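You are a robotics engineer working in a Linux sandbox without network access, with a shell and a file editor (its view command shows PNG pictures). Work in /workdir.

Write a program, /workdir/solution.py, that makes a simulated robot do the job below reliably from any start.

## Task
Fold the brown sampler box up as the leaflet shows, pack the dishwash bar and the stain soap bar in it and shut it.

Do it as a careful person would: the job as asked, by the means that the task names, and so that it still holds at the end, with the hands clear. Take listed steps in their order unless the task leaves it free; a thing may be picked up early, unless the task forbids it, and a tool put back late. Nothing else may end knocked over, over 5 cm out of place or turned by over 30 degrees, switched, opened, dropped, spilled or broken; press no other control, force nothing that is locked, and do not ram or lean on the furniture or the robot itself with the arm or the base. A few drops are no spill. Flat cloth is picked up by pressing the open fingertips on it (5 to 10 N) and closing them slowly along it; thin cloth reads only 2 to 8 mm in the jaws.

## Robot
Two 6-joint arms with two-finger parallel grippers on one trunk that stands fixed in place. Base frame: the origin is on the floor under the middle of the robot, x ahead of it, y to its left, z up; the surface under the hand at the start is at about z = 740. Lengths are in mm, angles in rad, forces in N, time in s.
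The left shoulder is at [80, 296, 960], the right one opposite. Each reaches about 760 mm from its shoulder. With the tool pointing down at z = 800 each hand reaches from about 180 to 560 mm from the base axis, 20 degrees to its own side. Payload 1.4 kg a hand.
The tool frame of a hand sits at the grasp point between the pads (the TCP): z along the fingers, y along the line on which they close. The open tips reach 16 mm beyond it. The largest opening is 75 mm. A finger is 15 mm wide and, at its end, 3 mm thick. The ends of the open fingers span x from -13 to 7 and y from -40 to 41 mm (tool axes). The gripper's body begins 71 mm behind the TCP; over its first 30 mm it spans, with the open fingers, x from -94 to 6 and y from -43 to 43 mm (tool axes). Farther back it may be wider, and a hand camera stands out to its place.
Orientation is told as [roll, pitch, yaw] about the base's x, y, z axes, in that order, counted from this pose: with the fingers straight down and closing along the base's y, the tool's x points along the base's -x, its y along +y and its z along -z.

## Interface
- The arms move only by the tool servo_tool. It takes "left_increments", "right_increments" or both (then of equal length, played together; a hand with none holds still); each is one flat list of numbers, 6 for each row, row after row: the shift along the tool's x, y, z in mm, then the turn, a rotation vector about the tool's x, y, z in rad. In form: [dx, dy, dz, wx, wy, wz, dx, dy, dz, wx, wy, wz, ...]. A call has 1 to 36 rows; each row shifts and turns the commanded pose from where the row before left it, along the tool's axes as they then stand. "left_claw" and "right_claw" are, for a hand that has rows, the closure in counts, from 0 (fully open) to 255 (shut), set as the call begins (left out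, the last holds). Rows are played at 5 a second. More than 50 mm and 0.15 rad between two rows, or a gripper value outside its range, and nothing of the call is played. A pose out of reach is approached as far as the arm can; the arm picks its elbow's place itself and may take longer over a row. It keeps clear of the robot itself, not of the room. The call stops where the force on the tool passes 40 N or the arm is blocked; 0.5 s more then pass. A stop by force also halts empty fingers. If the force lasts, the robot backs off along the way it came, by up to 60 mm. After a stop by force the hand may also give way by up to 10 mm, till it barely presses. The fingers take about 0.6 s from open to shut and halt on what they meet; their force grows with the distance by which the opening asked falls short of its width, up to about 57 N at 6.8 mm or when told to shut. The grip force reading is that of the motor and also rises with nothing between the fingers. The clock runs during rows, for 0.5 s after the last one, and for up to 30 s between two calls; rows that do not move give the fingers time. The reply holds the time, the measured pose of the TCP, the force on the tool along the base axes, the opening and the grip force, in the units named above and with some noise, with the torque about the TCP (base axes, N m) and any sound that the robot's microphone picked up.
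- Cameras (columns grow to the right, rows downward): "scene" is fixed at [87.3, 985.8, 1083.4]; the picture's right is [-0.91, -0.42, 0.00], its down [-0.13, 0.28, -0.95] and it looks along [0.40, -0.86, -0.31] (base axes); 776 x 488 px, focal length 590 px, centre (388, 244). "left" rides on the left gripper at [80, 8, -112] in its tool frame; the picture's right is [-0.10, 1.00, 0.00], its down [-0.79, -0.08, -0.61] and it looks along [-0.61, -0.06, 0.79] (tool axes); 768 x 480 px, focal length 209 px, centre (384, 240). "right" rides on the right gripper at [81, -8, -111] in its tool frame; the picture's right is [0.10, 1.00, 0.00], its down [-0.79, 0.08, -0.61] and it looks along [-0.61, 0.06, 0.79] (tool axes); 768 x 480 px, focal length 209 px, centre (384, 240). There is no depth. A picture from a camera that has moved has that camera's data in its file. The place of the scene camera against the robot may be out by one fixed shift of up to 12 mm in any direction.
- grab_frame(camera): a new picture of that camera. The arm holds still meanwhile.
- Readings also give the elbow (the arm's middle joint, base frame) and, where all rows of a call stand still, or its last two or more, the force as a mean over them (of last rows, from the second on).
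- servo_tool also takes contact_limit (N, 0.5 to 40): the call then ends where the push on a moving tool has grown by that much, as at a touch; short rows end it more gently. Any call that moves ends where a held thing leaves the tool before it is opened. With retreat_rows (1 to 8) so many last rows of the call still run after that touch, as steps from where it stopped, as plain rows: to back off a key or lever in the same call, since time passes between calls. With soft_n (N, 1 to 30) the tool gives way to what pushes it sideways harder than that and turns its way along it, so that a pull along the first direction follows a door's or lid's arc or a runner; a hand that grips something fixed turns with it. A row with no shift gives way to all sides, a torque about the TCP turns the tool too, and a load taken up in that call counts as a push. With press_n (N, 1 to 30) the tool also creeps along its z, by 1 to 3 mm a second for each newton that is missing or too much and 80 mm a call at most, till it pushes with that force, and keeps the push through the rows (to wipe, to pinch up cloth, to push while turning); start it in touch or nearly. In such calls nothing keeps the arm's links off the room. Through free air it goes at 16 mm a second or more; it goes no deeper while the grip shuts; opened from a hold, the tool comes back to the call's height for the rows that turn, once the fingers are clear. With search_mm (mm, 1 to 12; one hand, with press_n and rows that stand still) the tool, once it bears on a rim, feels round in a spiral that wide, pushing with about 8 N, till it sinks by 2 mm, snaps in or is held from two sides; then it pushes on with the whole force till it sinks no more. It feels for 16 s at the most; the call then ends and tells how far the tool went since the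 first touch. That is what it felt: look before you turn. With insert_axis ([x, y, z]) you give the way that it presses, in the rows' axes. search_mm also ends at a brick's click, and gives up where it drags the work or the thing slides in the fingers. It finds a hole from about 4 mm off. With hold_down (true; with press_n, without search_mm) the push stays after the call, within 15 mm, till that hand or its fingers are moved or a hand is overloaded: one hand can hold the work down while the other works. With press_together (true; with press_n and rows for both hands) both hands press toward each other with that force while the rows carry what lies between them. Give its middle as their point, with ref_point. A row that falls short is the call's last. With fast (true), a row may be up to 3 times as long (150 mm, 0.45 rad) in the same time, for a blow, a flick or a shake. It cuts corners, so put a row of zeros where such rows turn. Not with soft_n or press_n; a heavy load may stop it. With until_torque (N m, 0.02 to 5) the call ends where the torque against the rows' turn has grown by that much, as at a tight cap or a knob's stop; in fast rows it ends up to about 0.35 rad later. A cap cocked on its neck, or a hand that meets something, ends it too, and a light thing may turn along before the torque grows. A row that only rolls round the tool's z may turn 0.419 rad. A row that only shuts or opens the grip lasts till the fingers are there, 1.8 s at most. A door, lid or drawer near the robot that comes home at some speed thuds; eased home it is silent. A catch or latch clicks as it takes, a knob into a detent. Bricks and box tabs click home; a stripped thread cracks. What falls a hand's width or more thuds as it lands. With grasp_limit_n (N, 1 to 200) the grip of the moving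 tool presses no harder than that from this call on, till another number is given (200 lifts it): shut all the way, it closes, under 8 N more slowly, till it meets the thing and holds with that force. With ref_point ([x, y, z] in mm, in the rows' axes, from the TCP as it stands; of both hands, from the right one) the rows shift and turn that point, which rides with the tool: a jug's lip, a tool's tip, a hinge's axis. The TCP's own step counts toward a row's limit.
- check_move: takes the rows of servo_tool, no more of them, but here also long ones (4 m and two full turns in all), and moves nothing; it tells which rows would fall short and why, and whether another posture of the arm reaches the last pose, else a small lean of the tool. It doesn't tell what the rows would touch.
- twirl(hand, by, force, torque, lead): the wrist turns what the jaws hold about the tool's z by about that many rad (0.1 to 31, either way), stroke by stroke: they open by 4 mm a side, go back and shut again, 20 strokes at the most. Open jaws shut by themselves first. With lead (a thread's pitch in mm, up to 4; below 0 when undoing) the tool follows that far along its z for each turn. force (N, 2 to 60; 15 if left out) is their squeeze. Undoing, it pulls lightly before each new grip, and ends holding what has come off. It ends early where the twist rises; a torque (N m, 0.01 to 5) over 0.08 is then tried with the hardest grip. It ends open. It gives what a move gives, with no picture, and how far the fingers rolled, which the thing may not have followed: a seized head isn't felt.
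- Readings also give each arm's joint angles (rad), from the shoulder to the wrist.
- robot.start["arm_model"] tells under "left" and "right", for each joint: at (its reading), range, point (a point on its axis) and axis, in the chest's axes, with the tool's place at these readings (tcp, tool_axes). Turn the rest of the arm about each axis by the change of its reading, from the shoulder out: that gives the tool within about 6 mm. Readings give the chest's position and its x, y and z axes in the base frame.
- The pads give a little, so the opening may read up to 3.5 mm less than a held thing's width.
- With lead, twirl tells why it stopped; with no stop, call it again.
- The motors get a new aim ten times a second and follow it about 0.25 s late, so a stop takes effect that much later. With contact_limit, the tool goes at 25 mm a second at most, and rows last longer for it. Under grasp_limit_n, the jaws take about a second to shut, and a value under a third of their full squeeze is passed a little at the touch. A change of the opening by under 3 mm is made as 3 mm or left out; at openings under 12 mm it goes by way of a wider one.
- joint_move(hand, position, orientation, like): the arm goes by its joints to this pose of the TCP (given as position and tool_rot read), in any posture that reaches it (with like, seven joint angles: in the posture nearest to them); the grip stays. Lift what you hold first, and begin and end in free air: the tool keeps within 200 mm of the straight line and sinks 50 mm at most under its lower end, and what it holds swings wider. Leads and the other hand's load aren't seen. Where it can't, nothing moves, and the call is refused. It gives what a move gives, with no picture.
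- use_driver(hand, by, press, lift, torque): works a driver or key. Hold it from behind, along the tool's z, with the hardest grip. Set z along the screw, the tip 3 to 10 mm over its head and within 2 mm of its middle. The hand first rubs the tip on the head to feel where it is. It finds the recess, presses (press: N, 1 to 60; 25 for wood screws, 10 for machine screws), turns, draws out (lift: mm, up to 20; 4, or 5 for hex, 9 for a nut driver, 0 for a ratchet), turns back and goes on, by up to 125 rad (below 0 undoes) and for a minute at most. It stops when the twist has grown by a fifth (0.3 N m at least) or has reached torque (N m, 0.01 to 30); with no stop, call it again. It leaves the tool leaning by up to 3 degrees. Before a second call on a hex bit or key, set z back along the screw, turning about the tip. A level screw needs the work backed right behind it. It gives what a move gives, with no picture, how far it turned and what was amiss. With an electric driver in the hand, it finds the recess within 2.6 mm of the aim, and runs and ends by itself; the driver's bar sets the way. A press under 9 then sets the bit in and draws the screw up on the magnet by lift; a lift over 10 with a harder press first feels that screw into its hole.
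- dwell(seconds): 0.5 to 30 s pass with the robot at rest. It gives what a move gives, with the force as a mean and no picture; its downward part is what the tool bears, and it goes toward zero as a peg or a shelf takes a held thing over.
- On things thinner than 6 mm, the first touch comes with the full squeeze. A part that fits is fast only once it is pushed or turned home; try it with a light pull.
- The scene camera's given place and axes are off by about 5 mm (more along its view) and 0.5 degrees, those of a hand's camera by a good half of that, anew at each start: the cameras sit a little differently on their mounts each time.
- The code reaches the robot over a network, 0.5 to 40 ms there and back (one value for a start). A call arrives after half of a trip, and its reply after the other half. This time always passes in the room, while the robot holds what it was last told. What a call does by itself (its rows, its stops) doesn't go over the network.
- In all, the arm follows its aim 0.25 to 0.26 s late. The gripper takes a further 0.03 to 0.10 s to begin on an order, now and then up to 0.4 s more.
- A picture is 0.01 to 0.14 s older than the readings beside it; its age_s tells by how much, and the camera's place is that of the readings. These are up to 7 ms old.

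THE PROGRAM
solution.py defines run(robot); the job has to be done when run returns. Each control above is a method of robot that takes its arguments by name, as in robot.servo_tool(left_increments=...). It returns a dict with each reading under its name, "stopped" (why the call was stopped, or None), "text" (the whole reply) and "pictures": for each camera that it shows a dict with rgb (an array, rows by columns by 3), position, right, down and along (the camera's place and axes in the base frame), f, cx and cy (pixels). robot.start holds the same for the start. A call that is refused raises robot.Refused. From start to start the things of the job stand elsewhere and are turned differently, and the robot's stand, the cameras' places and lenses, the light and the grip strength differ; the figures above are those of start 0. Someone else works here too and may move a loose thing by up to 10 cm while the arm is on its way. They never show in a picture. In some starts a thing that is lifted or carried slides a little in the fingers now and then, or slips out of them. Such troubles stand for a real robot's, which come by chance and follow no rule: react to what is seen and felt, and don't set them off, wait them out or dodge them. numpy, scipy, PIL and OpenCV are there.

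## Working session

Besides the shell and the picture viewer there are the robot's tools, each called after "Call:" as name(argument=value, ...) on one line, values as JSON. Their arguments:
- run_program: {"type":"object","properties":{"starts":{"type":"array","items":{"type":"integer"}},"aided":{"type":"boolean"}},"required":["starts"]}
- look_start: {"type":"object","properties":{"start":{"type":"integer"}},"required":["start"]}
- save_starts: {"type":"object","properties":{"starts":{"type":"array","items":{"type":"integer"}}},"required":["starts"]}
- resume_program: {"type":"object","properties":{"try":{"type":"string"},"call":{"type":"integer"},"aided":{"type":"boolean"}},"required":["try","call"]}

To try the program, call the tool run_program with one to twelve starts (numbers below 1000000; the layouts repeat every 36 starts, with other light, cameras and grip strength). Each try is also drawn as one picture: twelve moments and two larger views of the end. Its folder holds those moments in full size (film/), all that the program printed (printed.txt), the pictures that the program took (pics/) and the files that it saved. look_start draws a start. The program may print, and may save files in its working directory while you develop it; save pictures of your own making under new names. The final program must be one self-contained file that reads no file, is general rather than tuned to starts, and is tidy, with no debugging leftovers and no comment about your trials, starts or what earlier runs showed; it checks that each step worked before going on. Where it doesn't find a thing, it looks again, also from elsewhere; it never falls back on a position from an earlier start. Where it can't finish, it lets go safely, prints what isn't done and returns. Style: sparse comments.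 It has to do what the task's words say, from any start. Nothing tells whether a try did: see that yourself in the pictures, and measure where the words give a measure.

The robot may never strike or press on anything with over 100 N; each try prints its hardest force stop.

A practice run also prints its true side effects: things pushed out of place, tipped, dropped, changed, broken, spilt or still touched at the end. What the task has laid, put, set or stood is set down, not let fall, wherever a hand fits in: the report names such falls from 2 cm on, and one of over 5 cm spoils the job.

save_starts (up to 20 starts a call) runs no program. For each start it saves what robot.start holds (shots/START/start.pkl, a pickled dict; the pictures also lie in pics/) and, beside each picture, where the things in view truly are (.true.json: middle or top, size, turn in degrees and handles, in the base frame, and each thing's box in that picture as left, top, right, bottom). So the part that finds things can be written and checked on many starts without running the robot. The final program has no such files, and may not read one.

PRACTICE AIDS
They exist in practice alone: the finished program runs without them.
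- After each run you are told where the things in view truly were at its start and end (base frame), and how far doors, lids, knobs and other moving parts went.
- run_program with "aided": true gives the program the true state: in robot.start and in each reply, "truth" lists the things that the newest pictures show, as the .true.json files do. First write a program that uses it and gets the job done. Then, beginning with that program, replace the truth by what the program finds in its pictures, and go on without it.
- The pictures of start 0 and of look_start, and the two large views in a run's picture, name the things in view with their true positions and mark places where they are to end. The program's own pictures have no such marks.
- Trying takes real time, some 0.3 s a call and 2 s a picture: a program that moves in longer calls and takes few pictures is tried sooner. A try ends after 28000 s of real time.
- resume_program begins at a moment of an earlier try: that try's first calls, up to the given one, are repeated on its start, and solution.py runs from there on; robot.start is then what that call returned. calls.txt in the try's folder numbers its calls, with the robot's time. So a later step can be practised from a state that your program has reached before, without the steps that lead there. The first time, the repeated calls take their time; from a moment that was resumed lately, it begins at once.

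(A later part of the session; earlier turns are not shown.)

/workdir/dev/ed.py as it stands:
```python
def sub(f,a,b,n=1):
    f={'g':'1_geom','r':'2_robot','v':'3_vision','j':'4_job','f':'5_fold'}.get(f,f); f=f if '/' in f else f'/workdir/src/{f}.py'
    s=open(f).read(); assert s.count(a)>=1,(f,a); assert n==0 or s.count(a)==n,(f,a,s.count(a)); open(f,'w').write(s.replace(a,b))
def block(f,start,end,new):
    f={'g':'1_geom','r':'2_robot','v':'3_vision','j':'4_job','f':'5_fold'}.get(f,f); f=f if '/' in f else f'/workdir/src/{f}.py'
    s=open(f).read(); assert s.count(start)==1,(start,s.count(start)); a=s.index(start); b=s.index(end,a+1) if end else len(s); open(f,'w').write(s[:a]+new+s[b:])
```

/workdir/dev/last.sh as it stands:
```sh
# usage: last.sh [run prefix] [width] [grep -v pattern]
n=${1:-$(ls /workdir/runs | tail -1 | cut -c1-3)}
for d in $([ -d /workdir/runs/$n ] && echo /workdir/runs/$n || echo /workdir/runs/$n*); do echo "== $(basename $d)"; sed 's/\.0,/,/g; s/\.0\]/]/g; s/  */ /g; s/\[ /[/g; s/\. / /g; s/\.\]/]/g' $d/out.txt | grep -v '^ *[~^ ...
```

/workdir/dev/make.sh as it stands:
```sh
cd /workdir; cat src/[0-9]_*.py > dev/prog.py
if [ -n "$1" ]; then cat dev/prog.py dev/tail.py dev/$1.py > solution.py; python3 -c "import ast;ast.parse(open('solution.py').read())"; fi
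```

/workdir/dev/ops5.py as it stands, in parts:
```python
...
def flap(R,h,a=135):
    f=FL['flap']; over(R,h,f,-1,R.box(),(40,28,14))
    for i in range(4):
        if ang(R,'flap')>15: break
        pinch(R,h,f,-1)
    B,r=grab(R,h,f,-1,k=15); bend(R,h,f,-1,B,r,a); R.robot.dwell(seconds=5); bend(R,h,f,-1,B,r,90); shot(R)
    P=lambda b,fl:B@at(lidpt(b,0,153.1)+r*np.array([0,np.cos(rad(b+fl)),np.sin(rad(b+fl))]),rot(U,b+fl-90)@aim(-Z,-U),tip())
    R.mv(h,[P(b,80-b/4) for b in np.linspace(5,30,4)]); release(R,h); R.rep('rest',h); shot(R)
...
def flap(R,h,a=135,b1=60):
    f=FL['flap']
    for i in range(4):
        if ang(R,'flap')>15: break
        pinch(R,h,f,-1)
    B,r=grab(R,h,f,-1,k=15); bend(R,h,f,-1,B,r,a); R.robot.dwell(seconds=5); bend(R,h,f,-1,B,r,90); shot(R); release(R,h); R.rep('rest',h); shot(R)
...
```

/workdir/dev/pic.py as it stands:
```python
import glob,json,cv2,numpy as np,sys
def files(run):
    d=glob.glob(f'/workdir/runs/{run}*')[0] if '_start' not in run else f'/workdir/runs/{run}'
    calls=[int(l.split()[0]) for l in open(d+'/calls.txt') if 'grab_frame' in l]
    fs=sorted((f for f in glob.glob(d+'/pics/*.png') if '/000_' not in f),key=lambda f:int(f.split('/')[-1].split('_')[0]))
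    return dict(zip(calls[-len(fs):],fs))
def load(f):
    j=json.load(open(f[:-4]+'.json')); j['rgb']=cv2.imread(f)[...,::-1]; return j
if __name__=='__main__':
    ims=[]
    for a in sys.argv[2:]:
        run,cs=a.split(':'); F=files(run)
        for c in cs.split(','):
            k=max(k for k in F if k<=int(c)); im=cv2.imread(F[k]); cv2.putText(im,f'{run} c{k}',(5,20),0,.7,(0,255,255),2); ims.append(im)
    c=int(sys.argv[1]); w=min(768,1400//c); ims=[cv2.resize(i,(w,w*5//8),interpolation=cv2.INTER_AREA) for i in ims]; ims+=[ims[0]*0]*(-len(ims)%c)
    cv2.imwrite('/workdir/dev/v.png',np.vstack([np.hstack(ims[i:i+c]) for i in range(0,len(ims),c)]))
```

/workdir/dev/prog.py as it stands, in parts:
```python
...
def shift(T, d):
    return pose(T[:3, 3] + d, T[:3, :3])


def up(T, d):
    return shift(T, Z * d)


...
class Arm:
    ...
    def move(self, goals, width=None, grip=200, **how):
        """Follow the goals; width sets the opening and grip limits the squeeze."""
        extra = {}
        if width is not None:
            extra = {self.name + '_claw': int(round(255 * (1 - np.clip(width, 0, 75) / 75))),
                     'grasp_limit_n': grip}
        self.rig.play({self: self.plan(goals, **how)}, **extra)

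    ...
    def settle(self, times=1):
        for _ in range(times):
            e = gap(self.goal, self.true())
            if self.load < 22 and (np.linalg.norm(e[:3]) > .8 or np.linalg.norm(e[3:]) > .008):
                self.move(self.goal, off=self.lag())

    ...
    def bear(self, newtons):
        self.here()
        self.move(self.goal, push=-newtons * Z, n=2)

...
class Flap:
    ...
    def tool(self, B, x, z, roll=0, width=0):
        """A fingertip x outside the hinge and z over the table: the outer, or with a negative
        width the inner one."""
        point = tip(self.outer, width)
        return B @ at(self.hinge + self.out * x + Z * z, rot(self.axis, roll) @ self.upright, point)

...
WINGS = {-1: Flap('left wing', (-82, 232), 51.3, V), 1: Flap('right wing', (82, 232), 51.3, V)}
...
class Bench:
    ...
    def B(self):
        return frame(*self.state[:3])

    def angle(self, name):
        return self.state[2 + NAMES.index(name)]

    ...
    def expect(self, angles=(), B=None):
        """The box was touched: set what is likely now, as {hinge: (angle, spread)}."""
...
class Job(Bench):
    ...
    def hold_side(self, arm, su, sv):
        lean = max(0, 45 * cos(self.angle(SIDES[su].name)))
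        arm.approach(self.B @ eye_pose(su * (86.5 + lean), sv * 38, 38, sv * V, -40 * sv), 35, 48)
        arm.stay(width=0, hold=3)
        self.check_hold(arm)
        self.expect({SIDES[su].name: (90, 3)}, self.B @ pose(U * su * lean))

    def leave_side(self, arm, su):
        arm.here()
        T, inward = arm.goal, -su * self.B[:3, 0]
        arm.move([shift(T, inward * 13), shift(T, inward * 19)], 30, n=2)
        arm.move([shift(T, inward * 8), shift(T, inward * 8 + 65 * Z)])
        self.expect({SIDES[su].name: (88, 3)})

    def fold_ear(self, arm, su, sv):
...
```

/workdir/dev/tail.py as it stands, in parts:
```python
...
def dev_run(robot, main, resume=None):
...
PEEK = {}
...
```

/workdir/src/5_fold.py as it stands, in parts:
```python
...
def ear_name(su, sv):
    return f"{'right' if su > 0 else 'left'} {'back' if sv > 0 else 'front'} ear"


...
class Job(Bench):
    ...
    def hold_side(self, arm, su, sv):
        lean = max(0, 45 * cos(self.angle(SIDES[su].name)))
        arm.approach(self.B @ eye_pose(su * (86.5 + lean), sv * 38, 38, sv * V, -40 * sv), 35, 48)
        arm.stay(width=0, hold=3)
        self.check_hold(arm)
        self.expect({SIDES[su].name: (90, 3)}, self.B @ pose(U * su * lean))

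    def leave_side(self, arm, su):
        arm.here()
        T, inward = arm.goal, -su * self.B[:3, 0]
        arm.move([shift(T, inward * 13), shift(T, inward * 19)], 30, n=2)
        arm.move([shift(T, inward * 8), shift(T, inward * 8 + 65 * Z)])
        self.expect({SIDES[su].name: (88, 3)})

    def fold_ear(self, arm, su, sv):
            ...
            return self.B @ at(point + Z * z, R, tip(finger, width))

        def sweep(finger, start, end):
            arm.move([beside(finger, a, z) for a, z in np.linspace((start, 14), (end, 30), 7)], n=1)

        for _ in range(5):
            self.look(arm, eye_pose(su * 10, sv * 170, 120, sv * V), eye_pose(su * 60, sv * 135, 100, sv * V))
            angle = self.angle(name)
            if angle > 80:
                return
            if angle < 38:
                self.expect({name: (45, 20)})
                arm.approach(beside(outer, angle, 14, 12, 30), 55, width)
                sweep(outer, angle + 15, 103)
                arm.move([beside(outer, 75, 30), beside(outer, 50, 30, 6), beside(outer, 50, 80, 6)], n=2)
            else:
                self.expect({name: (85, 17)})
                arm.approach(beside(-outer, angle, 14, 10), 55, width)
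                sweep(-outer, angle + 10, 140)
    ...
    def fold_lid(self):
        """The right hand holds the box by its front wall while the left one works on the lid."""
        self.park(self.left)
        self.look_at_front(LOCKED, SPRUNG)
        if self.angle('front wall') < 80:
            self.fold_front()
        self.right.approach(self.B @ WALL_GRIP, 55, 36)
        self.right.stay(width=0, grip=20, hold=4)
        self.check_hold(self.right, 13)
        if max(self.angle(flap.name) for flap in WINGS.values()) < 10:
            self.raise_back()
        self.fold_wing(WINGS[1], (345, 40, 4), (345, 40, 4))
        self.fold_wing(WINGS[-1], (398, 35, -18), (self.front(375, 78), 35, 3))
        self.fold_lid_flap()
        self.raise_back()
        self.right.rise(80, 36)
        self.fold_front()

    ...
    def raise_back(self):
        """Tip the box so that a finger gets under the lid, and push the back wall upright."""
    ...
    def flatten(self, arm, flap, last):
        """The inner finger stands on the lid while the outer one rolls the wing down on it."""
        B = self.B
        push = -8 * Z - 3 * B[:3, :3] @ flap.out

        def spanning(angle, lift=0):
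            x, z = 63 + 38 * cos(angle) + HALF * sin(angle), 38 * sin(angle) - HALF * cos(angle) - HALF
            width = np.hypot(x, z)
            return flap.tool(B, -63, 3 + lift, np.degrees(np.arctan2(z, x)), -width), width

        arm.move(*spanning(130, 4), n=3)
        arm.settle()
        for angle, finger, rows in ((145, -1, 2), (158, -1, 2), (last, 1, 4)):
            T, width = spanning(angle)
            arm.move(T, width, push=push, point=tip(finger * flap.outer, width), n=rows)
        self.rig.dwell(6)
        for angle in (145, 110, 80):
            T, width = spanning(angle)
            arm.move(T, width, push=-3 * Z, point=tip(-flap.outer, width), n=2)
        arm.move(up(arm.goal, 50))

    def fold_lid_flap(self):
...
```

```bash
cd /workdir && cat > dev/m1.py <<'E'
PEEK.update({'in': ['hold_side', 'leave_side', 'bear', 'fold_ear'], 'show': 'RS RB RF', 'arms': ['left'], 'cams': ['scene', 'left']})
def part(job):
    job.hold_side(job.left, 1, 1)
    job.left.bear(6)
    job.leave_side(job.right, 1)
    job.fold_ear(job.right, 1, -1)
    job.leave_side(job.left, 1)
def run(robot): dev_run(robot, part, '061_start37/mark_c222')
E
sh dev/make.sh m1
```

```text
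(no output)
```

Call:
resume_program(try="061_start37", call=222, aided=true)

```text
start 37: the program ran to its end; ended at 417 s after 86 calls; force stops 0; side effects: none; picture: runs/062_start37/film.png
truly, at the start (base frame, mm): brown sampler box middle [378.0, 344.0, 741.0], turned 0.0 degrees; dishwash bar middle [299.0, -233.0, 749.0], turned 21.0 degrees; brown sampler box inside top [378.0, 346.0, 743.0], turned 0.0 degrees; stain soap bar middle [479.0, -234.0, 749.0], turned -166.0 degrees; brown sampler box left side middle [262.0, 344.0, 741.0], turned to -0.0 degrees (shut 90.0, open 0.0); brown sampler box left front ear middle [263.0, 236.0, 741.0], turned to -0.0 degrees (shut 90.0, open 0.0); brown sampler box front wall middle [378.0, 233.0, 741.0], turned to -0.0 degrees (shut 90.0, open 0.0); brown sampler box wall top middle [378.0, 201.0, 741.0], turned to -0.0 degrees (shut 90.0, open 0.0); brown sampler box left back ear middle [262.0, 452.0, 741.0], turned to 0.0 degrees (shut 90.0, open 0.0); brown sampler box back wall middle [378.0, 455.0, 741.0], turned to -0.0 degrees (shut 90.0, open 0.0); brown sampler box inner wall middle [378.0, 169.0, 741.0], turned to 0.0 degrees (shut 90.0, open 0.0); brown sampler box right side middle [494.0, 345.0, 741.0], turned to -0.0 degrees (shut 90.0, open 0.0); brown sampler box right front ear middle [494.0, 237.0, 741.0], turned to -0.0 degrees (shut 90.0, open 0.0); brown sampler box right back ear middle [493.0, 452.0, 741.0], turned to 0.0 degrees (shut 90.0, open 0.0); brown sampler box left lid wing middle [273.0, 564.0, 741.0], turned to 0.0 degrees (shut 90.0, open 0.0); brown sampler box lid middle [377.0, 560.0, 741.0], turned to 0.0 degrees (shut 90.0, open 0.0)
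truly, at the end (base frame, mm): brown sampler box middle [349.0, 70.0, 742.0], turned 1.0 degrees; dishwash bar middle [299.0, -233.0, 749.0], turned 21.0 degrees; brown sampler box inside top [349.0, 72.0, 743.0], turned 1.0 degrees; stain soap bar middle [479.0, -234.0, 749.0], turned -166.0 degrees; brown sampler box right back ear middle [405.0, 153.0, 771.0], turned to 82.9 degrees (shut 90.0, open 0.0); brown sampler box right side middle [436.0, 72.0, 771.0], turned to 88.0 degrees (shut 90.0, open 0.0); brown sampler box right front ear middle [409.0, -6.0, 771.0], turned to 91.2 degrees (shut 90.0, open 0.0); brown sampler box wall top middle [352.0, -73.0, 742.0], turned to 0.1 degrees (shut 90.0, open 0.0); brown sampler box front wall middle [351.0, -41.0, 741.0], turned to -0.0 degrees (shut 90.0, open 0.0); brown sampler box inner wall middle [353.0, -105.0, 742.0], turned to 0.1 degrees (shut 90.0, open 0.0); brown sampler box back wall middle [346.0, 181.0, 741.0], turned to -0.0 degrees (shut 90.0, open 0.0); brown sampler box left front ear middle [257.0, -39.0, 770.0], turned to -12.0 degrees (shut 90.0, open 0.0); brown sampler box left side middle [261.0, 68.0, 771.0], turned to 86.6 degrees (shut 90.0, open 0.0); brown sampler box right lid wing middle [448.0, 292.0, 742.0], turned to 0.3 degrees (shut 90.0, open 0.0); brown sampler box left back ear middle [252.0, 175.0, 770.0], turned to -12.2 degrees (shut 90.0, open 0.0); brown sampler box lid middle [344.0, 286.0, 741.0], turned to 0.0 degrees (shut 90.0, open 0.0)
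truly, parts that move: brown sampler box left side turns from 90 (shut) to 0 (open) degrees: -0 at the start, -0 to 147.5 on the way, 86.6 at the end; brown sampler box left front ear turns from 90 (shut) to 0 (open) degrees: -0 at the start, -26.8 to 0.2 on the way, -12 at the end; brown sampler box front wall turns from 90 (shut) to 0 (open) degrees: -0 at the start, -0.4 to 0.5 on the way, -0 at the end; brown sampler box wall top turns from 90 (shut) to 0 (open) degrees: -0 at the start, -0.1 to 0.2 on the way, 0.1 at the end; brown sampler box left back ear turns from 90 (shut) to 0 (open) degrees: 0 at the start, -27.1 to 0.1 on the way, -12.2 at the end; brown sampler box back wall turns from 90 (shut) to 0 (open) degrees: -0 at the start, -0.9 to 1.1 on the way, -0 at the end; brown sampler box inner wall turns from 90 (shut) to 0 (open) degrees: 0 at the start, 0 to 0.1 on the way, 0.1 at the end; brown sampler box right side turns from 90 (shut) to 0 (open) degrees: -0 at the start, -0 to 146.9 on the way, 88 at the end
```

```bash
cd /workdir && sh dev/last.sh 062 150
```

```text
== 062_start37
 P 225 hold_side:1286 [356 71 2] RS88 RB91 RF-11 (array([-0., -0., 2]), 47.5)
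 P 228 hold_side:1286 [356 71 2] RS88 RB91 RF-11 (array([-1., 0., 3]), 47.5)
 P 231 hold_side:1286 [356 71 2] RS88 RB91 RF-11 (array([-0., 1., 3]), 47.5)
 P 234 hold_side:1286 [356 71 2] RS88 RB91 RF-11 (array([-6., 1., 2]), 47.5)
 P 237 hold_side:1287 [359 70 2] RS89 RB91 RF-11 (array([-7., 0., 2]), 2.2)
 P 240 bear:374 [359 70 2] RS89 RB91 RF-11 (array([1., -0., 14]), 2.2)
 P 243 leave_side:1294 [358 70 2] RS90 RB91 RF-11 (array([-4., 2., 15]), 2.2)
 P 246 leave_side:1295 [359 70 2] RS90 RB91 RF-11 (array([-4., 1., 13]), 2.2)
 P 249 fold_ear:1318 [359 70 2] RS90 RB91 RF-11 (array([-3., 0., 13]), 2.2)
 P 253 fold_ear:1318 [359 70 2] RS90 RB91 RF-11 (array([-2., 0., 12]), 2.2)
L0 c254 t385 fold_ear q0.96 [353 66 1] e[-1.9 0.7 -0.1] 
 P 257 fold_ear:1324 [359 70 2] RS90 RB91 RF-11 (array([-2., 1., 13]), 2.2)
 P 260 fold_ear:1324 [359 70 2] RS90 RB91 RF-11 (array([-2., 1., 14]), 2.2)
 P 263 fold_ear:1324 [359 70 2] RS90 RB91 RF-11 (array([-2., -0., 13]), 2.2)
 P 266 fold_ear:1324 [359 70 2] RS90 RB91 RF-11 (array([-3., 1., 13]), 2.2)
 P 270 fold_ear:1326 [358 70 2] RS90 RB91 RF47 (array([-2., 0., 13]), 2.2)
 P 273 fold_ear:1318 [358 70 2] RS90 RB91 RF47 (array([-3., 1., 13]), 2.2)
 P 277 fold_ear:1318 [358 70 2] RS90 RB91 RF47 (array([-1., 0., 13]), 2.2)
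L1 c278 t398 fold_ear q0.96 [352 66 1] e[-1.1 0.7 -0.4] RF47(-1)
 P 281 fold_ear:1329 [358 70 2] RS90 RB91 RF47 (array([-1., 0., 13]), 2.2)
 P 284 fold_ear:1329 [358 70 2] RS90 RB91 RF47 (array([-1., 0., 13]), 2.2)
 P 287 fold_ear:1329 [358 70 2] RS90 RB91 RF47 (array([-1., 1., 12]), 2.2)
 P 291 fold_ear:1331 [358 71 2] RS90 RB91 RF172 (array([-1., 1., 12]), 2.2)
 P 294 fold_ear:1333 [358 70 2] RS90 RB91 RF91 (array([-0., 2., 13]), 2.2)
 P 297 fold_ear:1318 [358 70 2] RS90 RB91 RF91 (array([-1., 0., 12]), 2.2)
 P 301 fold_ear:1318 [358 70 2] RS90 RB91 RF91 (array([0., 2., 12]), 2.2)
L2 c302 t413 fold_ear q0.96 [352 66 1] e[-1.2 0.8 -0.4] RF91(-2)
 P 305 leave_side:1294 [349 70 1] RS90 RB83 RF91 (array([7., 0., -3]), 29.9)
 P 308 leave_side:1295 [349 70 1] RS88 RB83 RF91 (array([1., -0., -3]), 29.9)
MARK end c308 t417 pics58 real61 cpu3 mem138
```

```bash
cd /workdir && python3 - <<'E'
import sys; sys.path.insert(0,'dev')
from ed import *
f='src/5_fold.py'
sub(f, """        T, inward = arm.goal, -su * self.B[:3, 0]
        arm.move([shift(T, inward * 13), shift(T, inward * 19)], 30, n=2)
""", """        T, inward = up(arm.goal, 3), -su * self.B[:3, 0]
        arm.move(arm.goal, n=2)
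        arm.move([shift(T, inward * 13), shift(T, inward * 19)], 30, n=2)
""")
sub(f, "sv * 38, 38, sv * V", "sv * 35, 38, sv * V")
sub(f, "            if angle > 80:\n                return\n            if angle < 38", "            if angle > 84:\n                return\n            if angle < 38")
sub(f, "        arm.move(up(arm.goal, 50))\n", "        arm.move(up(arm.goal, 80))\n")
sub(f, """        if max(self.angle(flap.name) for flap in WINGS.values()) < 10:
            self.raise_back()
""", """        if max(self.angle(flap.name) for flap in WINGS.values()) < 10:
            for su in (-1, 1):
                self.expect({ear_name(su, 1): (89, 9)})
                self.fold_ear(self.left, su, 1)
            self.raise_back()
""")
E
echo 'def run(robot): dev_run(robot, chain_)' > dev/m1.py; sh dev/make.sh m1
sh dev/last.sh 061_start42 260 | sed -n '1,/MARK fold_sides/p'; sh dev/last.sh 061_start39 300 | grep -B3 -A3 'STOP 540'
```

```text
== 061_start42
study l t12 4 / 4 chi 2 [454.4 206.5 -5.9] [468 211 -5]
edge 296.0 true 311.0
L0 c20 t26 bring q0.99 [461 133 -6] e[0 0.9 0.3] 
study l t54 7 / 7 chi 7 [460.1 133.4 -5.2] [476 137 -5]
sag l 2.0
study r t89 7 / 7 chi 7 [467.5 149.9 -3 ] [476 137 -5]
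study l t99 2 / 2 chi 8 [467.7 149.6 -3 ] [476 137 -5]
edge 300.0 true 308.0
MARK prepare c59 t99 pics22 real66 cpu7 mem187
bar dish [468 -184 162] err [-1.4 0.5 -0 ] c 63
bar stai [600 -212 8] err [1.6 -1 -2 ] c 67
bar dish [468 -260 162] err [1.1 -3.3 -0 ] c 78
bar stai [604 -212 10] err [5.6 -1 -0 ] c 82
bar dish [416 -288 120] err [0.2 -3.5 3 ] c 93
bar stai [456 -396 2] err [-0.7 -2.9 -0 ] c 97
MARK tidy_bars c97 t141 pics34 real96 cpu10 mem187
L1 c102 t150 fold_side q0.99 [467 149 -3] e[-0.2 -0.4 -0.1] LS0(-1)
L2 c117 t175 take q0.98 [457 149 -4] e[0 -1 0.1] LS12(-2)
 STOP 125 row 5 (left hand): F at 40 N (the readings take>pinch:1128
 F l stop stopped in row 5 (left hand): the force on the tool passed its limit at 40 N (the readings are from after the stop); the commanded pose is now the measured one before [array([-4., -2., 23]), array([1., 0., 0])] after [array([7., -4., 1]), array([-0.,
L3 c131 t196 take q0.98 [458 151 -4] e[1 -0.2 0.3] LS22(-1)
 F l [-15 -4 33] take>scoop:1146
 F l [-15 -5 34] take>scoop:1149
 STOP 138 row 5 (left hand): F at 42 N (the readings take>scoop:1152
 F l stop stopped in row 5 (left hand): the force on the tool passed its limit at 42 N (the readings are from after the stop); the commanded pose is now the measured one before [array([-15., -5., 34]), array([-0., -0., 0])] after [array([-6., -1., 20]), array(
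L4 c146 t214 fold_side q0.98 [456 149 -4] e[-0.5 -1.8 0.1] LS22(-2)
L5 c157 t229 bring q0.98 [463 137 -3] e[1.3 -1.3 -0.5] 
 F l [-13 -2 29] take>scoop:1146
 F l [-11 -3 28] take>scoop:1149
 F l [-10 -4 31] take>scoop:1152
 STOP 165 row 3 (left hand): F at 40 N (the readings take>scoop:1154
 F l stop stopped in row 3 (left hand): the force on the tool passed its limit at 40 N (the readings are from after the stop); the commanded pose is now the measured one before [array([-10., -4., 31]), array([-0., 1., -0])] after [array([4., -3., -1]), array([
L6 c173 t249 fold_side q0.98 [468 141 -3] e[-0.7 -2 -0.4] LS16(-2)
L7 c188 t274 take q0.98 [458 145 -4] e[-0.3 -0.9 -0.1] LS23(-1)
L8 c203 t298 take q0.98 [451 151 -4] e[-0.5 -0.6 -0.3] LS28(-0)
 felt r26 w2.2 [-3.9 2.1]
L9 c225 t340 fold_side q0.98 [351 236 9] e[-1.3 0.9 -0.7] LS87(-1) LB-11(-0) LF-11(-3)
L10 c229 t344 fold_side q0.98 [351 235 9] e[-1.4 0.8 -0.6] RS1(-0)
L11 c240 t358 bring q0.98 [361 211 10] e[-1.1 1.8 -0.5] 
 F l [6 -2 30] take>pinch:1126
 slip take>pinch:1129
L12 c256 t383 take q0.98 [355 208 10] e[-1.5 0.5 -0.8] RS22(-0)
 felt r36 w2.1 [4.9 -0.8]
L13 c279 t424 fold_side q0.98 [359 82 1] e[-1 -0.3 -0.1] RS88(+0) RB-12(-0) RF-12(+0)
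MARK fold_sides c279 t424 pics60 real284 cpu19 mem188
L37 c513 t750 fold_wing q0.98 [354 41 4] e[-0.3 0.1 -0.5] BK2(-1) RW96(-0)
L38 c519 t757 fold_wing q0.98 [396 34 -18] e[0.6 -0.2 -0 ] LB90(-5) BK2(+1) LW0(-1)
L39 c534 t780 take q0.98 [397 33 -18] e[0.9 -0.9 -0.6] LW20(+1)
 STOP 540 row 2 (left hand): F at 40 N (the readings take>scoop:1152
 F l stop stopped in row 2 (left hand): the force on the tool passed its limit at 40 N (the readings are from after the stop); the commanded pose is now the measured one before [array([-11., -1., 20]), array([-0., 0., -1])] after [array([-2., -1., 6]), array([0., 0., 1])] [0.12, 0.31, 0, 2.57, -0, 1
L40 c550 t798 fold_wing q0.99 [400 35 -18] e[0.8 -0 -0.5] BK2(+0) LW20(+1)
L41 c567 t818 fold_wing q0.99 [402 34 -19] e[0.6 -0.7 -0.2] BK2(+4) LW21(+2)
```

```bash
cd /workdir && grep -h 'F l stop' runs/061_start{42,39}/out.txt runs/05[78]*/out.txt | sed 's/.*before//; s/array//g' | cut -c1-170 | head -30; sed -n '1146p;1149p;1152p;1154p' dev/prog_061.py; python3 dev/pic.py 2 061_start42:131,061_start42:146 
```

```text
 [([-4., -2., 23.]), ([1., 0., 0.])] after [([ 7., -4.,  1.]), ([-0.,  0.,  0.])] [0.48, 1.0, 0.0, 1.33, 1.3, 1.37, -1.28] [0.1, 0.12, 0.0, 2.04, 1.01, 1.53, 0.1]
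 [([-15.,  -5.,  34.]), ([-0., -0.,  0.])] after [([-6., -1., 20.]), ([1., 0., 1.])] [0.72, 0.37, 0.0, 2.43, 0.01, 1.75, -1.0] [0.1, 0.12, 0.0, 2.04, 1.01, 1.53, 0.1]
 [([-10.,  -4.,  31.]), ([-0.,  1., -0.])] after [([ 4., -3., -1.]), ([ 2., -0.,  1.])] [0.74, 0.41, 0.0, 2.37, 0.03, 1.77, -0.98] [0.1, 0.12, 0.0, 2.04, 1.01, 1.53, 0.1]
 [([-11.,  -1.,  20.]), ([-0.,  0., -1.])] after [([-2., -1.,  6.]), ([0., 0., 1.])] [0.12, 0.31, 0.0, 2.57, -0.0, 1.5, -1.72] [0.63, 0.83, 0.0, 1.5, 0.75, 1.55, 0.9]
 [([ 4., -3., 18.]), ([ 3., -1., -2.])] after [([ 3., -4.,  6.]), ([ 0.,  1., -1.])] [0.86, 0.52, 0.0, 2.13, 0.4, 1.59, -0.55] [0.1, 0.11, 0.0, 2.04, 0.97, 1.54, 0.16]
 [([-10.,  -3.,  16.]), ([1., 0., 3.])] after [([-4., -4., 16.]), ([-0., -0.,  1.])] [0.36, 0.15, 0.0, 2.76, -0.13, 1.64, -1.32] [0.58, 0.85, 0.0, 1.46, 0.8, 1.54, 0.72]
 [([ 3., -2., -3.]), ([4., 0., 6.])] after [([-2., -5., 12.]), ([-1., -0.,  2.])] [0.36, 0.13, 0.0, 2.79, -0.15, 1.64, -1.32] [0.58, 0.85, 0.0, 1.47, 0.8, 1.54, 0.72]
 [([-2.,  2., -2.]), ([3., 1., 7.])] after [([-4., -3., 19.]), ([-0., -1.,  2.])] [0.37, 0.13, 0.0, 2.79, -0.13, 1.64, -1.31] [0.58, 0.85, 0.0, 1.47, 0.79, 1.54, 0.72]
 [([-0.,  2., -4.]), ([2., 2., 7.])] after [([-3., -2., 16.]), ([0., 0., 2.])] [0.38, 0.12, 0.0, 2.81, -0.16, 1.65, -1.3] [0.58, 0.85, 0.0, 1.48, 0.79, 1.54, 0.72]
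 [([-0.,  1., -3.]), ([4., 1., 6.])] after [([-4., -3., 18.]), ([ 0., -0.,  0.])] [0.38, 0.12, 0.0, 2.8, -0.15, 1.65, -1.3] [0.58, 0.85, 0.0, 1.48, 0.79, 1.54, 0.71]
 [([ 0., -0., -5.]), ([2., 1., 7.])] after [([-2., -3., 16.]), ([ 0., -0.,  1.])] [0.38, 0.12, 0.0, 2.8, -0.14, 1.65, -1.3] [0.58, 0.84, 0.0, 1.48, 0.79, 1.54, 0.71]
 [([-15.,  -7.,  34.]), ([0., 0., 6.])] after [([-10.,  -6.,  24.]), ([-0., -1.,  2.])] [0.38, 0.13, 0.0, 2.8, -0.14, 1.66, -1.29] [0.58, 0.85, 0.0, 1.48, 0.79, 1.54, 0.7
 [([ 3., -2., -4.]), ([2., 1., 7.])] after [([-3., -2., 18.]), ([0., 0., 1.])] [0.38, 0.12, 0.0, 2.8, -0.14, 1.66, -1.3] [0.58, 0.85, 0.0, 1.48, 0.79, 1.53, 0.71]
 [([-3.,  2.,  1.]), ([ 1., -1.,  7.])] after [([0., 1., 0.]), ([-1., -2.,  3.])] [0.25, 0.57, 0.0, 1.81, 0.57, 0.87, -1.23] [0.58, 0.82, 0.0, 1.52, 0.34, 0.96, -0.87]
 [([-1., -1.,  2.]), ([-1., -1.,  6.])] after [([ 0.,  0., -4.]), ([-0., -0.,  2.])] [0.31, 0.59, 0.0, 1.79, 0.54, 0.92, -1.16] [0.55, 0.83, 0.0, 1.51, 0.42, 0.99, -0.82]
 [([0., 0., 2.]), ([ 1., -1.,  6.])] after [([-1., -1., -1.]), ([ 0., -0.,  2.])] [0.47, 0.15, 0.0, 2.44, 0.24, 0.96, -1.01] [0.8, 0.46, 0.0, 2.21, -0.06, 1.14, -0.55]
 [([-0.,  0.,  2.]), ([-1., -2.,  9.])] after [([0., 5., 5.]), ([-1., -2.,  3.])] [0.46, 0.14, 0.0, 2.42, 0.34, 0.95, -1.02] [0.8, 0.46, 0.0, 2.22, -0.07, 1.13, -0.55]
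 [([-13.,  -5.,  30.]), ([-4., -3.,  2.])] after [([-10.,  -3.,  26.]), ([-0., -1., -1.])] [0.34, 0.16, 0.0, 2.81, -0.17, 1.65, -1.32] [0.61, 0.85, 0.0, 1.47, 0.79, 1.56,
 [([-14.,  -7.,  32.]), ([-0., -1.,  7.])] after [([-9., -1., 26.]), ([ 1., -1.,  2.])] [0.34, 0.16, 0.0, 2.81, -0.16, 1.65, -1.32] [0.61, 0.86, 0.0, 1.46, 0.8, 1.56, 0.6
 [([ 4., -1.,  8.]), ([ 3., -0.,  4.])] after [([-8., -2., 14.]), ([0., 0., 2.])] [0.18, 1.3, 0.0, 0.58, 1.31, 1.61, -1.66] [0.61, 0.93, 0.0, 1.31, 0.84, 1.59, 0.83]
 [([-5.,  1.,  1.]), ([1., 0., 5.])] after [([ 5., -1.,  8.]), ([5., 3., 2.])] [0.17, 1.15, 0.0, 1.04, 1.62, 1.56, -1.6] [0.62, 0.93, 0.0, 1.31, 0.87, 1.58, 0.8]
 [([-1.,  2.,  2.]), ([ -2., -11.,  30.])] after [([10.,  1., -0.]), ([ 0., -4.,  8.])] [0.17, 1.15, 0.0, 1.05, 1.56, 1.6, -1.59] [0.26, 0.48, 0.0, 2.16, 0.36, 0.71, 0.29
 [([ 2.,  0., 13.]), ([-12.,  -2.,  27.])] after [([ 1., -1.,  2.]), ([5., 4., 6.])] [0.41, 0.65, 0.0, 1.98, 0.34, 1.22, 0.49] [0.68, 1.11, 0.0, 1.06, 1.25, 1.39, 0.61]
 [([-2.,  2., 20.]), ([-3., -2.,  1.])] after [([1., 2., 5.]), ([ 2., -7.,  7.])] [0.4, 0.65, 0.0, 1.98, 0.34, 1.27, 0.58] [0.48, 0.63, 0.0, 1.86, 0.31, 0.8, 0.48]
 [([ 1.,  1., 20.]), ([-4., -2.,  1.])] after [([-1.,  2.,  7.]), ([ 8., -4.,  8.])] [0.35, 0.62, 0.0, 2.03, 0.28, 1.28, 0.67] [0.5, 0.75, 0.0, 1.62, 0.52, 0.78, 0.36]
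 [([-3.,  1., 18.]), ([ 4.,  3., -0.])] after [([0., 2., 5.]), ([ 6., -5.,  8.])] [0.34, 0.62, 0.0, 2.03, 0.29, 1.28, 0.66] [0.5, 0.75, 0.0, 1.63, 0.51, 0.78, 0.35]
 [([-2., -0., 15.]), ([ 1., -2.,  1.])] after [([ 1., -3., 12.]), ([-1., -2.,  1.])] [0.16, 1.23, 0.0, 0.82, 1.61, 1.59, -1.56] [0.6, 0.92, 0.0, 1.34, 0.79, 1.56, 0.85]
 [([-7., -2.,  7.]), ([4., 1., 2.])] after [([ 8., -2.,  5.]), ([2., 0., 1.])] [0.17, 1.19, 0.0, 0.94, 1.61, 1.58, -1.59] [0.6, 0.9, 0.0, 1.37, 0.78, 1.56, 0.81]
 [([-1., -0.,  4.]), ([-3., -2.,  3.])] after [([0., 2., 8.]), ([-5., -5.,  1.])] [0.51, 0.46, 0.0, 1.61, 0.95, 1.17, 0.59] [0.41, 0.61, 0.0, 1.99, 0.23, 1.0, 0.43]
 [([-2., -1.,  1.]), ([-3., -4.,  2.])] after [([3., 1., 8.]), ([ 1., -3.,  1.])] [0.49, 0.42, 0.0, 1.7, 0.87, 1.18, 0.62] [0.44, 0.64, 0.0, 1.92, 0.29, 1.0, 0.38]
        arm.move([flap.tool(B, along, low, -lean, width) for along in (x + 5, under)], n=2)
            arm.move(flap.tool(B, under, low, -lean, width))
        arm.move(bitten, 0, grip=14, n=2, hold=3)
        arm.move([way[k] for k in (1, 3, 5, 8, 11, 15, 19)], 0, grip=22, n=1)Traceback (most recent call last):
  File "/workdir/dev/pic.py", line 12, in <module>
    run,cs=a.split(':'); F=files(run)
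    ^^^^^^
ValueError: too many values to unpack (expected 2)
```

```bash
cd /workdir && python3 - <<'E'
import sys; sys.path.insert(0,'dev')
from ed import *
f='src/5_fold.py'
block(f, "        arm.move([flap.tool(B, along, low, -lean, width) for along in (x + 5, under)], n=2)", "        arm.move(bitten, 0, grip=14", """        highest = low + 6
        for along in (x + 5, under):
            arm.move(flap.tool(B, along, low, -lean, width), n=2)
            while arm.load > 16 and low < highest:
                low += 2
                arm.move(flap.tool(B, along, low, -lean, width))
        if arm.load < 12:
            arm.settle()
        bitten = flap.tool(B, under, low + 2, -lean, width / 2)
""")
E
sed -n '/def scoop(self/,/def clamp/p' src/5_fold.py; sh dev/make.sh m1
```

```text
    def scoop(self, arm, flap, lean):
        """Get the outer finger under the raised edge and shut the jaws while rising."""
        B = self.B
        x, z, slope = self.free_edge(flap)
        low = max(2.5, z - 30)
        width = min(75, (z - low) / (tan(lean) + tan(slope)) / cos(lean) + 24)
        under = x - (z - low) * tan(lean) - 2
        radius = max(20, flap.length - (z - low) / cos(lean) - 4)
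        arm.approach(flap.tool(B, x + 7, low + 6, -lean, width), z - low + 4, width)
        highest = low + 6
        for along in (x + 5, under):
            arm.move(flap.tool(B, along, low, -lean, width), n=2)
            while arm.load > 16 and low < highest:
                low += 2
                arm.move(flap.tool(B, along, low, -lean, width))
        if arm.load < 12:
            arm.settle()
        bitten = flap.tool(B, under, low + 2, -lean, width / 2)
        arm.move(bitten, 0, grip=14, n=2, hold=3)
        way = between(bitten, flap.held(B, radius, 90 - lean), 0, n=20)
        arm.move([way[k] for k in (1, 3, 5, 8, 11, 15, 19)], 0, grip=22, n=1)
        arm.stay(width=0, hold=1)

    def clamp(self, arm, flap):
```

Call:
run_program(starts=[38,41,47,49,50,51,54,55,56,57], aided=true)

```text
start 38: the program ran to its end; ended at 1197 s after 817 calls; force stops 1, the hardest at 40 N; side effects: none; picture: runs/063_start38/film.png
truly, at the start (base frame, mm): brown sampler box middle [500.0, 200.0, 741.0], turned -23.0 degrees; dishwash bar middle [493.0, -235.0, 749.0], turned -10.0 degrees; brown sampler box inside top [501.0, 202.0, 743.0], turned -23.0 degrees; stain soap bar middle [634.0, -219.0, 749.0], turned -55.0 degrees; brown sampler box left back ear middle [437.0, 345.0, 741.0], turned to 0.0 degrees (shut 90.0, open 0.0); brown sampler box left lid wing middle [491.0, 444.0, 741.0], turned to 0.0 degrees (shut 90.0, open 0.0); brown sampler box left side middle [394.0, 246.0, 741.0], turned to -0.0 degrees (shut 90.0, open 0.0); trial disinfectant bottle middle [610.0, -755.0, 806.0], turned 40.0 degrees; brown sampler box back wall middle [544.0, 302.0, 741.0], turned to -0.0 degrees (shut 90.0, open 0.0); brown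 sampler box lid middle [586.0, 399.0, 741.0], turned to 0.0 degrees (shut 90.0, open 0.0); brown sampler box left front ear middle [351.0, 147.0, 741.0], turned to -0.0 degrees (shut 90.0, open 0.0); brown sampler box lid flap middle [625.0, 492.0, 741.0], turned to 0.0 degrees (shut 90.0, open 0.0)
truly, at the end (base frame, mm): brown sampler box middle [379.0, 49.0, 741.0], turned 3.0 degrees; dishwash bar middle [407.0, 50.0, 752.0], turned 93.0 degrees; brown sampler box inside top [379.0, 51.0, 743.0], turned 3.0 degrees; stain soap bar middle [345.0, 48.0, 752.0], turned 94.0 degrees; brown sampler box wall top middle [383.0, -29.0, 800.0], turned to 88.6 degrees (shut 90.0, open 0.0); brown sampler box front wall middle [383.0, -33.0, 771.0], turned to 89.5 degrees (shut 90.0, open 0.0); brown sampler box left back ear middle [319.0, 125.0, 770.0], turned to 89.5 degrees (shut 90.0, open 0.0); brown sampler box inner wall middle [383.0, -26.0, 771.0], turned to 90.7 degrees (shut 90.0, open 0.0); brown sampler box back wall middle [375.0, 132.0, 771.0], turned to 87.8 degrees (shut 90.0, open 0.0); brown sampler box lid flap middle [382.0, -21.0, 777.0], turned to 88.2 degrees (shut 90.0, open 0.0); brown sampler box right back ear middle [432.0, 130.0, 771.0], turned to 89.5 degrees (shut 90.0, open 0.0); brown sampler box left side middle [293.0, 45.0, 771.0], turned to 91.3 degrees (shut 90.0, open 0.0); brown sampler box left lid wing middle [298.0, 49.0, 778.0], turned to 93.9 degrees (shut 90.0, open 0.0); brown sampler box lid middle [379.0, 56.0, 800.0], turned to 91.5 degrees (shut 90.0, open 0.0); brown sampler box right lid wing middle [458.0, 56.0, 778.0], turned to 96.8 degrees (shut 90.0, open 0.0); brown sampler box right side middle [466.0, 53.0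, 771.0], turned to 89.4 degrees (shut 90.0, open 0.0)
truly, parts that move: brown sampler box left back ear turns from 90 (shut) to 0 (open) degrees: 0 at the start, -25 to 172.1 on the way, 89.5 at the end; brown sampler box left lid wing turns from 90 (shut) to 0 (open) degrees: 0 at the start, 0 to 160 on the way, 93.9 at the end; brown sampler box left side turns from 90 (shut) to 0 (open) degrees: -0 at the start, -0 to 146.8 on the way, 91.3 at the end; brown sampler box back wall turns from 90 (shut) to 0 (open) degrees: -0 at the start, -2.3 to 90.5 on the way, 87.8 at the end; brown sampler box lid turns from 90 (shut) to 0 (open) degrees: 0 at the start, -2.5 to 92.4 on the way, 91.5 at the end; brown sampler box left front ear turns from 90 (shut) to 0 (open) degrees: -0 at the start, -24.7 to 172.1 on the way, 89.6 at the end; brown sampler box lid flap turns from 90 (shut) to 0 (open) degrees: 0 at the start, 0 to 136.3 on the way, 88.2 at the end; brown sampler box inner wall turns from 90 (shut) to 0 (open) degrees: 0 at the start, -0.1 to 128.3 on the way, 90.7 at the end

start 41: the program ran to its end; ended at 429 s after 449 calls; force stops 0; side effects: none; picture: runs/063_start41/film.png
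truly, at the start (base frame, mm): brown sampler box middle [489.0, 118.0, 741.0], turned 41.0 degrees; dishwash bar middle [348.0, -279.0, 749.0], turned -180.0 degrees; brown sampler box inside top [487.0, 119.0, 743.0], turned 41.0 degrees; stain soap bar middle [540.0, -249.0, 749.0], turned -45.0 degrees; brown sampler box lid flap middle [279.0, 356.0, 741.0], turned to 0.0 degrees (shut 90.0, open 0.0); brown sampler box right lid wing middle [422.0, 352.0, 741.0], turned to 0.0 degrees (shut 90.0, open 0.0); brown sampler box lid middle [346.0, 280.0, 741.0], turned to -0.0 degrees (shut 90.0, open 0.0); brown sampler box left lid wing middle [265.0, 214.0, 741.0], turned to 0.0 degrees (shut 90.0, open 0.0); brown sampler box back wall middle [415.0, 201.0, 741.0], turned to -0.0 degrees (shut 90.0, open 0.0); brown sampler box right back ear middle [504.0, 275.0, 741.0], turned to 0.0 degrees (shut 90.0, open 0.0); brown sampler box left front ear middle [473.0, -39.0, 741.0], turned to -0.0 degrees (shut 90.0, open 0.0); brown sampler box left back ear middle [331.0, 123.0, 741.0], turned to 0.0 degrees (shut 90.0, open 0.0); brown sampler box left side middle [402.0, 42.0, 741.0], turned to 0.0 degrees (shut 90.0, open 0.0); brown sampler box right side middle [576.0, 194.0, 741.0], turned to -0.0 degrees (shut 90.0, open 0.0)
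truly, at the end (base frame, mm): brown sampler box middle [324.0, 173.0, 741.0], turned 11.0 degrees; dishwash bar middle [348.0, -279.0, 749.0], turned -180.0 degrees; brown sampler box inside top [323.0, 174.0, 743.0], turned 11.0 degrees; stain soap bar middle [467.0, -257.0, 749.0], turned -45.0 degrees; brown sampler box left back ear middle [211.0, 259.0, 770.0], turned to -10.8 degrees (shut 90.0, open 0.0); brown sampler box left side middle [237.0, 155.0, 771.0], turned to 87.2 degrees (shut 90.0, open 0.0); brown sampler box back wall middle [302.0, 281.0, 742.0], turned to 0.0 degrees (shut 90.0, open 0.0); brown sampler box left lid wing middle [178.0, 367.0, 742.0], turned to 0.1 degrees (shut 90.0, open 0.0); brown sampler box left front ear middle [253.0, 49.0, 770.0], turned to -10.6 degrees (shut 90.0, open 0.0); brown sampler box lid middle [281.0, 385.0, 742.0], turned to -0.0 degrees (shut 90.0, open 0.0); brown sampler box front wall middle [345.0, 64.0, 741.0], turned to -0.0 degrees (shut 90.0, open 0.0); brown sampler box right back ear middle [416.0, 301.0, 742.0], turned to 0.6 degrees (shut 90.0, open 0.0); brown sampler box right side middle [437.0, 195.0, 742.0], turned to 0.8 degrees (shut 90.0, open 0.0); brown sampler box wall top middle [352.0, 32.0, 741.0], turned to 0.0 degrees (shut 90.0, open 0.0); brown sampler box right lid wing middle [383.0, 409.0, 742.0], turned to 0.5 degrees (shut 90.0, open 0.0); brown sampler box lid flap middle [261.0, 483.0, 742.0], turned to 0.0 degrees (shut 90.0, open 0.0)
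truly, parts that move: brown sampler box lid flap turns from 90 (shut) to 0 (open) degrees: 0 at the start, 0 to 0 on the way, 0 at the end; brown sampler box right lid wing turns from 90 (shut) to 0 (open) degrees: 0 at the start, 0 to 0.5 on the way, 0.5 at the end; brown sampler box lid turns from 90 (shut) to 0 (open) degrees: -0 at the start, -0.2 to -0 on the way, -0 at the end; brown sampler box left lid wing turns from 90 (shut) to 0 (open) degrees: 0 at the start, 0 to 0.1 on the way, 0.1 at the end; brown sampler box back wall turns from 90 (shut) to 0 (open) degrees: -0 at the start, -0.1 to 0.2 on the way, 0 at the end; brown sampler box right back ear turns from 90 (shut) to 0 (open) degrees: 0 at the start, 0 to 0.6 on the way, 0.6 at the end; brown sampler box left front ear turns from 90 (shut) to 0 (open) degrees: -0 at the start, -24 to -0 on the way, -10.6 at the end; brown sampler box left back ear turns from 90 (shut) to 0 (open) degrees: 0 at the start, -24.3 to 0.4 on the way, -10.8 at the end

start 47: the program ran to its end; ended at 1113 s after 757 calls; force stops 0; side effects: none; picture: runs/063_start47/film.png
truly, at the start (base frame, mm): brown sampler box middle [380.0, 252.0, 741.0], turned -178.0 degrees; dishwash bar middle [330.0, -207.0, 749.0], turned 118.0 degrees; brown sampler box inside top [380.0, 250.0, 743.0], turned -178.0 degrees; stain soap bar middle [508.0, -198.0, 749.0], turned 39.0 degrees; brown sampler box right side middle [265.0, 248.0, 741.0], turned to -0.0 degrees (shut 90.0, open 0.0); brown sampler box right back ear middle [268.0, 141.0, 741.0], turned to 0.0 degrees (shut 90.0, open 0.0); brown sampler box back wall middle [384.0, 141.0, 741.0], turned to -0.0 degrees (shut 90.0, open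 0.0); brown sampler box right front ear middle [261.0, 356.0, 741.0], turned to -0.0 degrees (shut 90.0, open 0.0); brown sampler box right lid wing middle [283.0, 29.0, 741.0], turned to 0.0 degrees (shut 90.0, open 0.0); brown sampler box front wall middle [377.0, 363.0, 741.0], turned to -0.0 degrees (shut 90.0, open 0.0); brown sampler box lid flap middle [391.0, -65.0, 741.0], turned to 0.0 degrees (shut 90.0, open 0.0); brown sampler box wall top middle [376.0, 395.0, 741.0], turned to -0.0 degrees (shut 90.0, open 0.0); brown sampler box left side middle [496.0, 256.0, 741.0], turned to -0.0 degrees (shut 90.0, open 0.0); brown sampler box lid middle [387.0, 36.0, 741.0], turned to 0.0 degrees (shut 90.0, open 0.0); brown sampler box inner wall middle [375.0, 427.0, 741.0], turned to -0.0 degrees (shut 90.0, open 0.0); brown sampler box left back ear middle [499.0, 148.0, 741.0], turned to 0.0 degrees (shut 90.0, open 0.0)
truly, at the end (base frame, mm): brown sampler box middle [377.0, 33.0, 741.0], turned 0.0 degrees; dishwash bar middle [407.0, 32.0, 752.0], turned -89.0 degrees; brown sampler box inside top [377.0, 34.0, 743.0], turned 0.0 degrees; stain soap bar middle [340.0, 33.0, 752.0], turned 88.0 degrees; brown sampler box wall top middle [376.0, -46.0, 800.0], turned to 88.6 degrees (shut 90.0, open 0.0); brown sampler box front wall middle [376.0, -49.0, 771.0], turned to 89.5 degrees (shut 90.0, open 0.0); brown sampler box inner wall middle [376.0, -42.0, 771.0], turned to 90.7 degrees (shut 90.0, open 0.0); brown sampler box lid flap middle [376.0, -38.0, 776.0], turned to 88.1 degrees (shut 90.0, open 0.0); brown sampler box left back ear middle [320.0, 111.0, 771.0], turned to 89.6 degrees (shut 90.0, open 0.0); brown sampler box back wall middle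 [377.0, 115.0, 771.0], turned to 87.8 degrees (shut 90.0, open 0.0); brown sampler box right back ear middle [434.0, 111.0, 771.0], turned to 89.5 degrees (shut 90.0, open 0.0); brown sampler box left side middle [290.0, 33.0, 771.0], turned to 89.2 degrees (shut 90.0, open 0.0); brown sampler box left lid wing middle [294.0, 37.0, 778.0], turned to 88.1 degrees (shut 90.0, open 0.0); brown sampler box lid middle [377.0, 40.0, 800.0], turned to 91.7 degrees (shut 90.0, open 0.0); brown sampler box right lid wing middle [456.0, 36.0, 778.0], turned to 97.3 degrees (shut 90.0, open 0.0); brown sampler box right side middle [464.0, 32.0, 771.0], turned to 89.2 degrees (shut 90.0, open 0.0)
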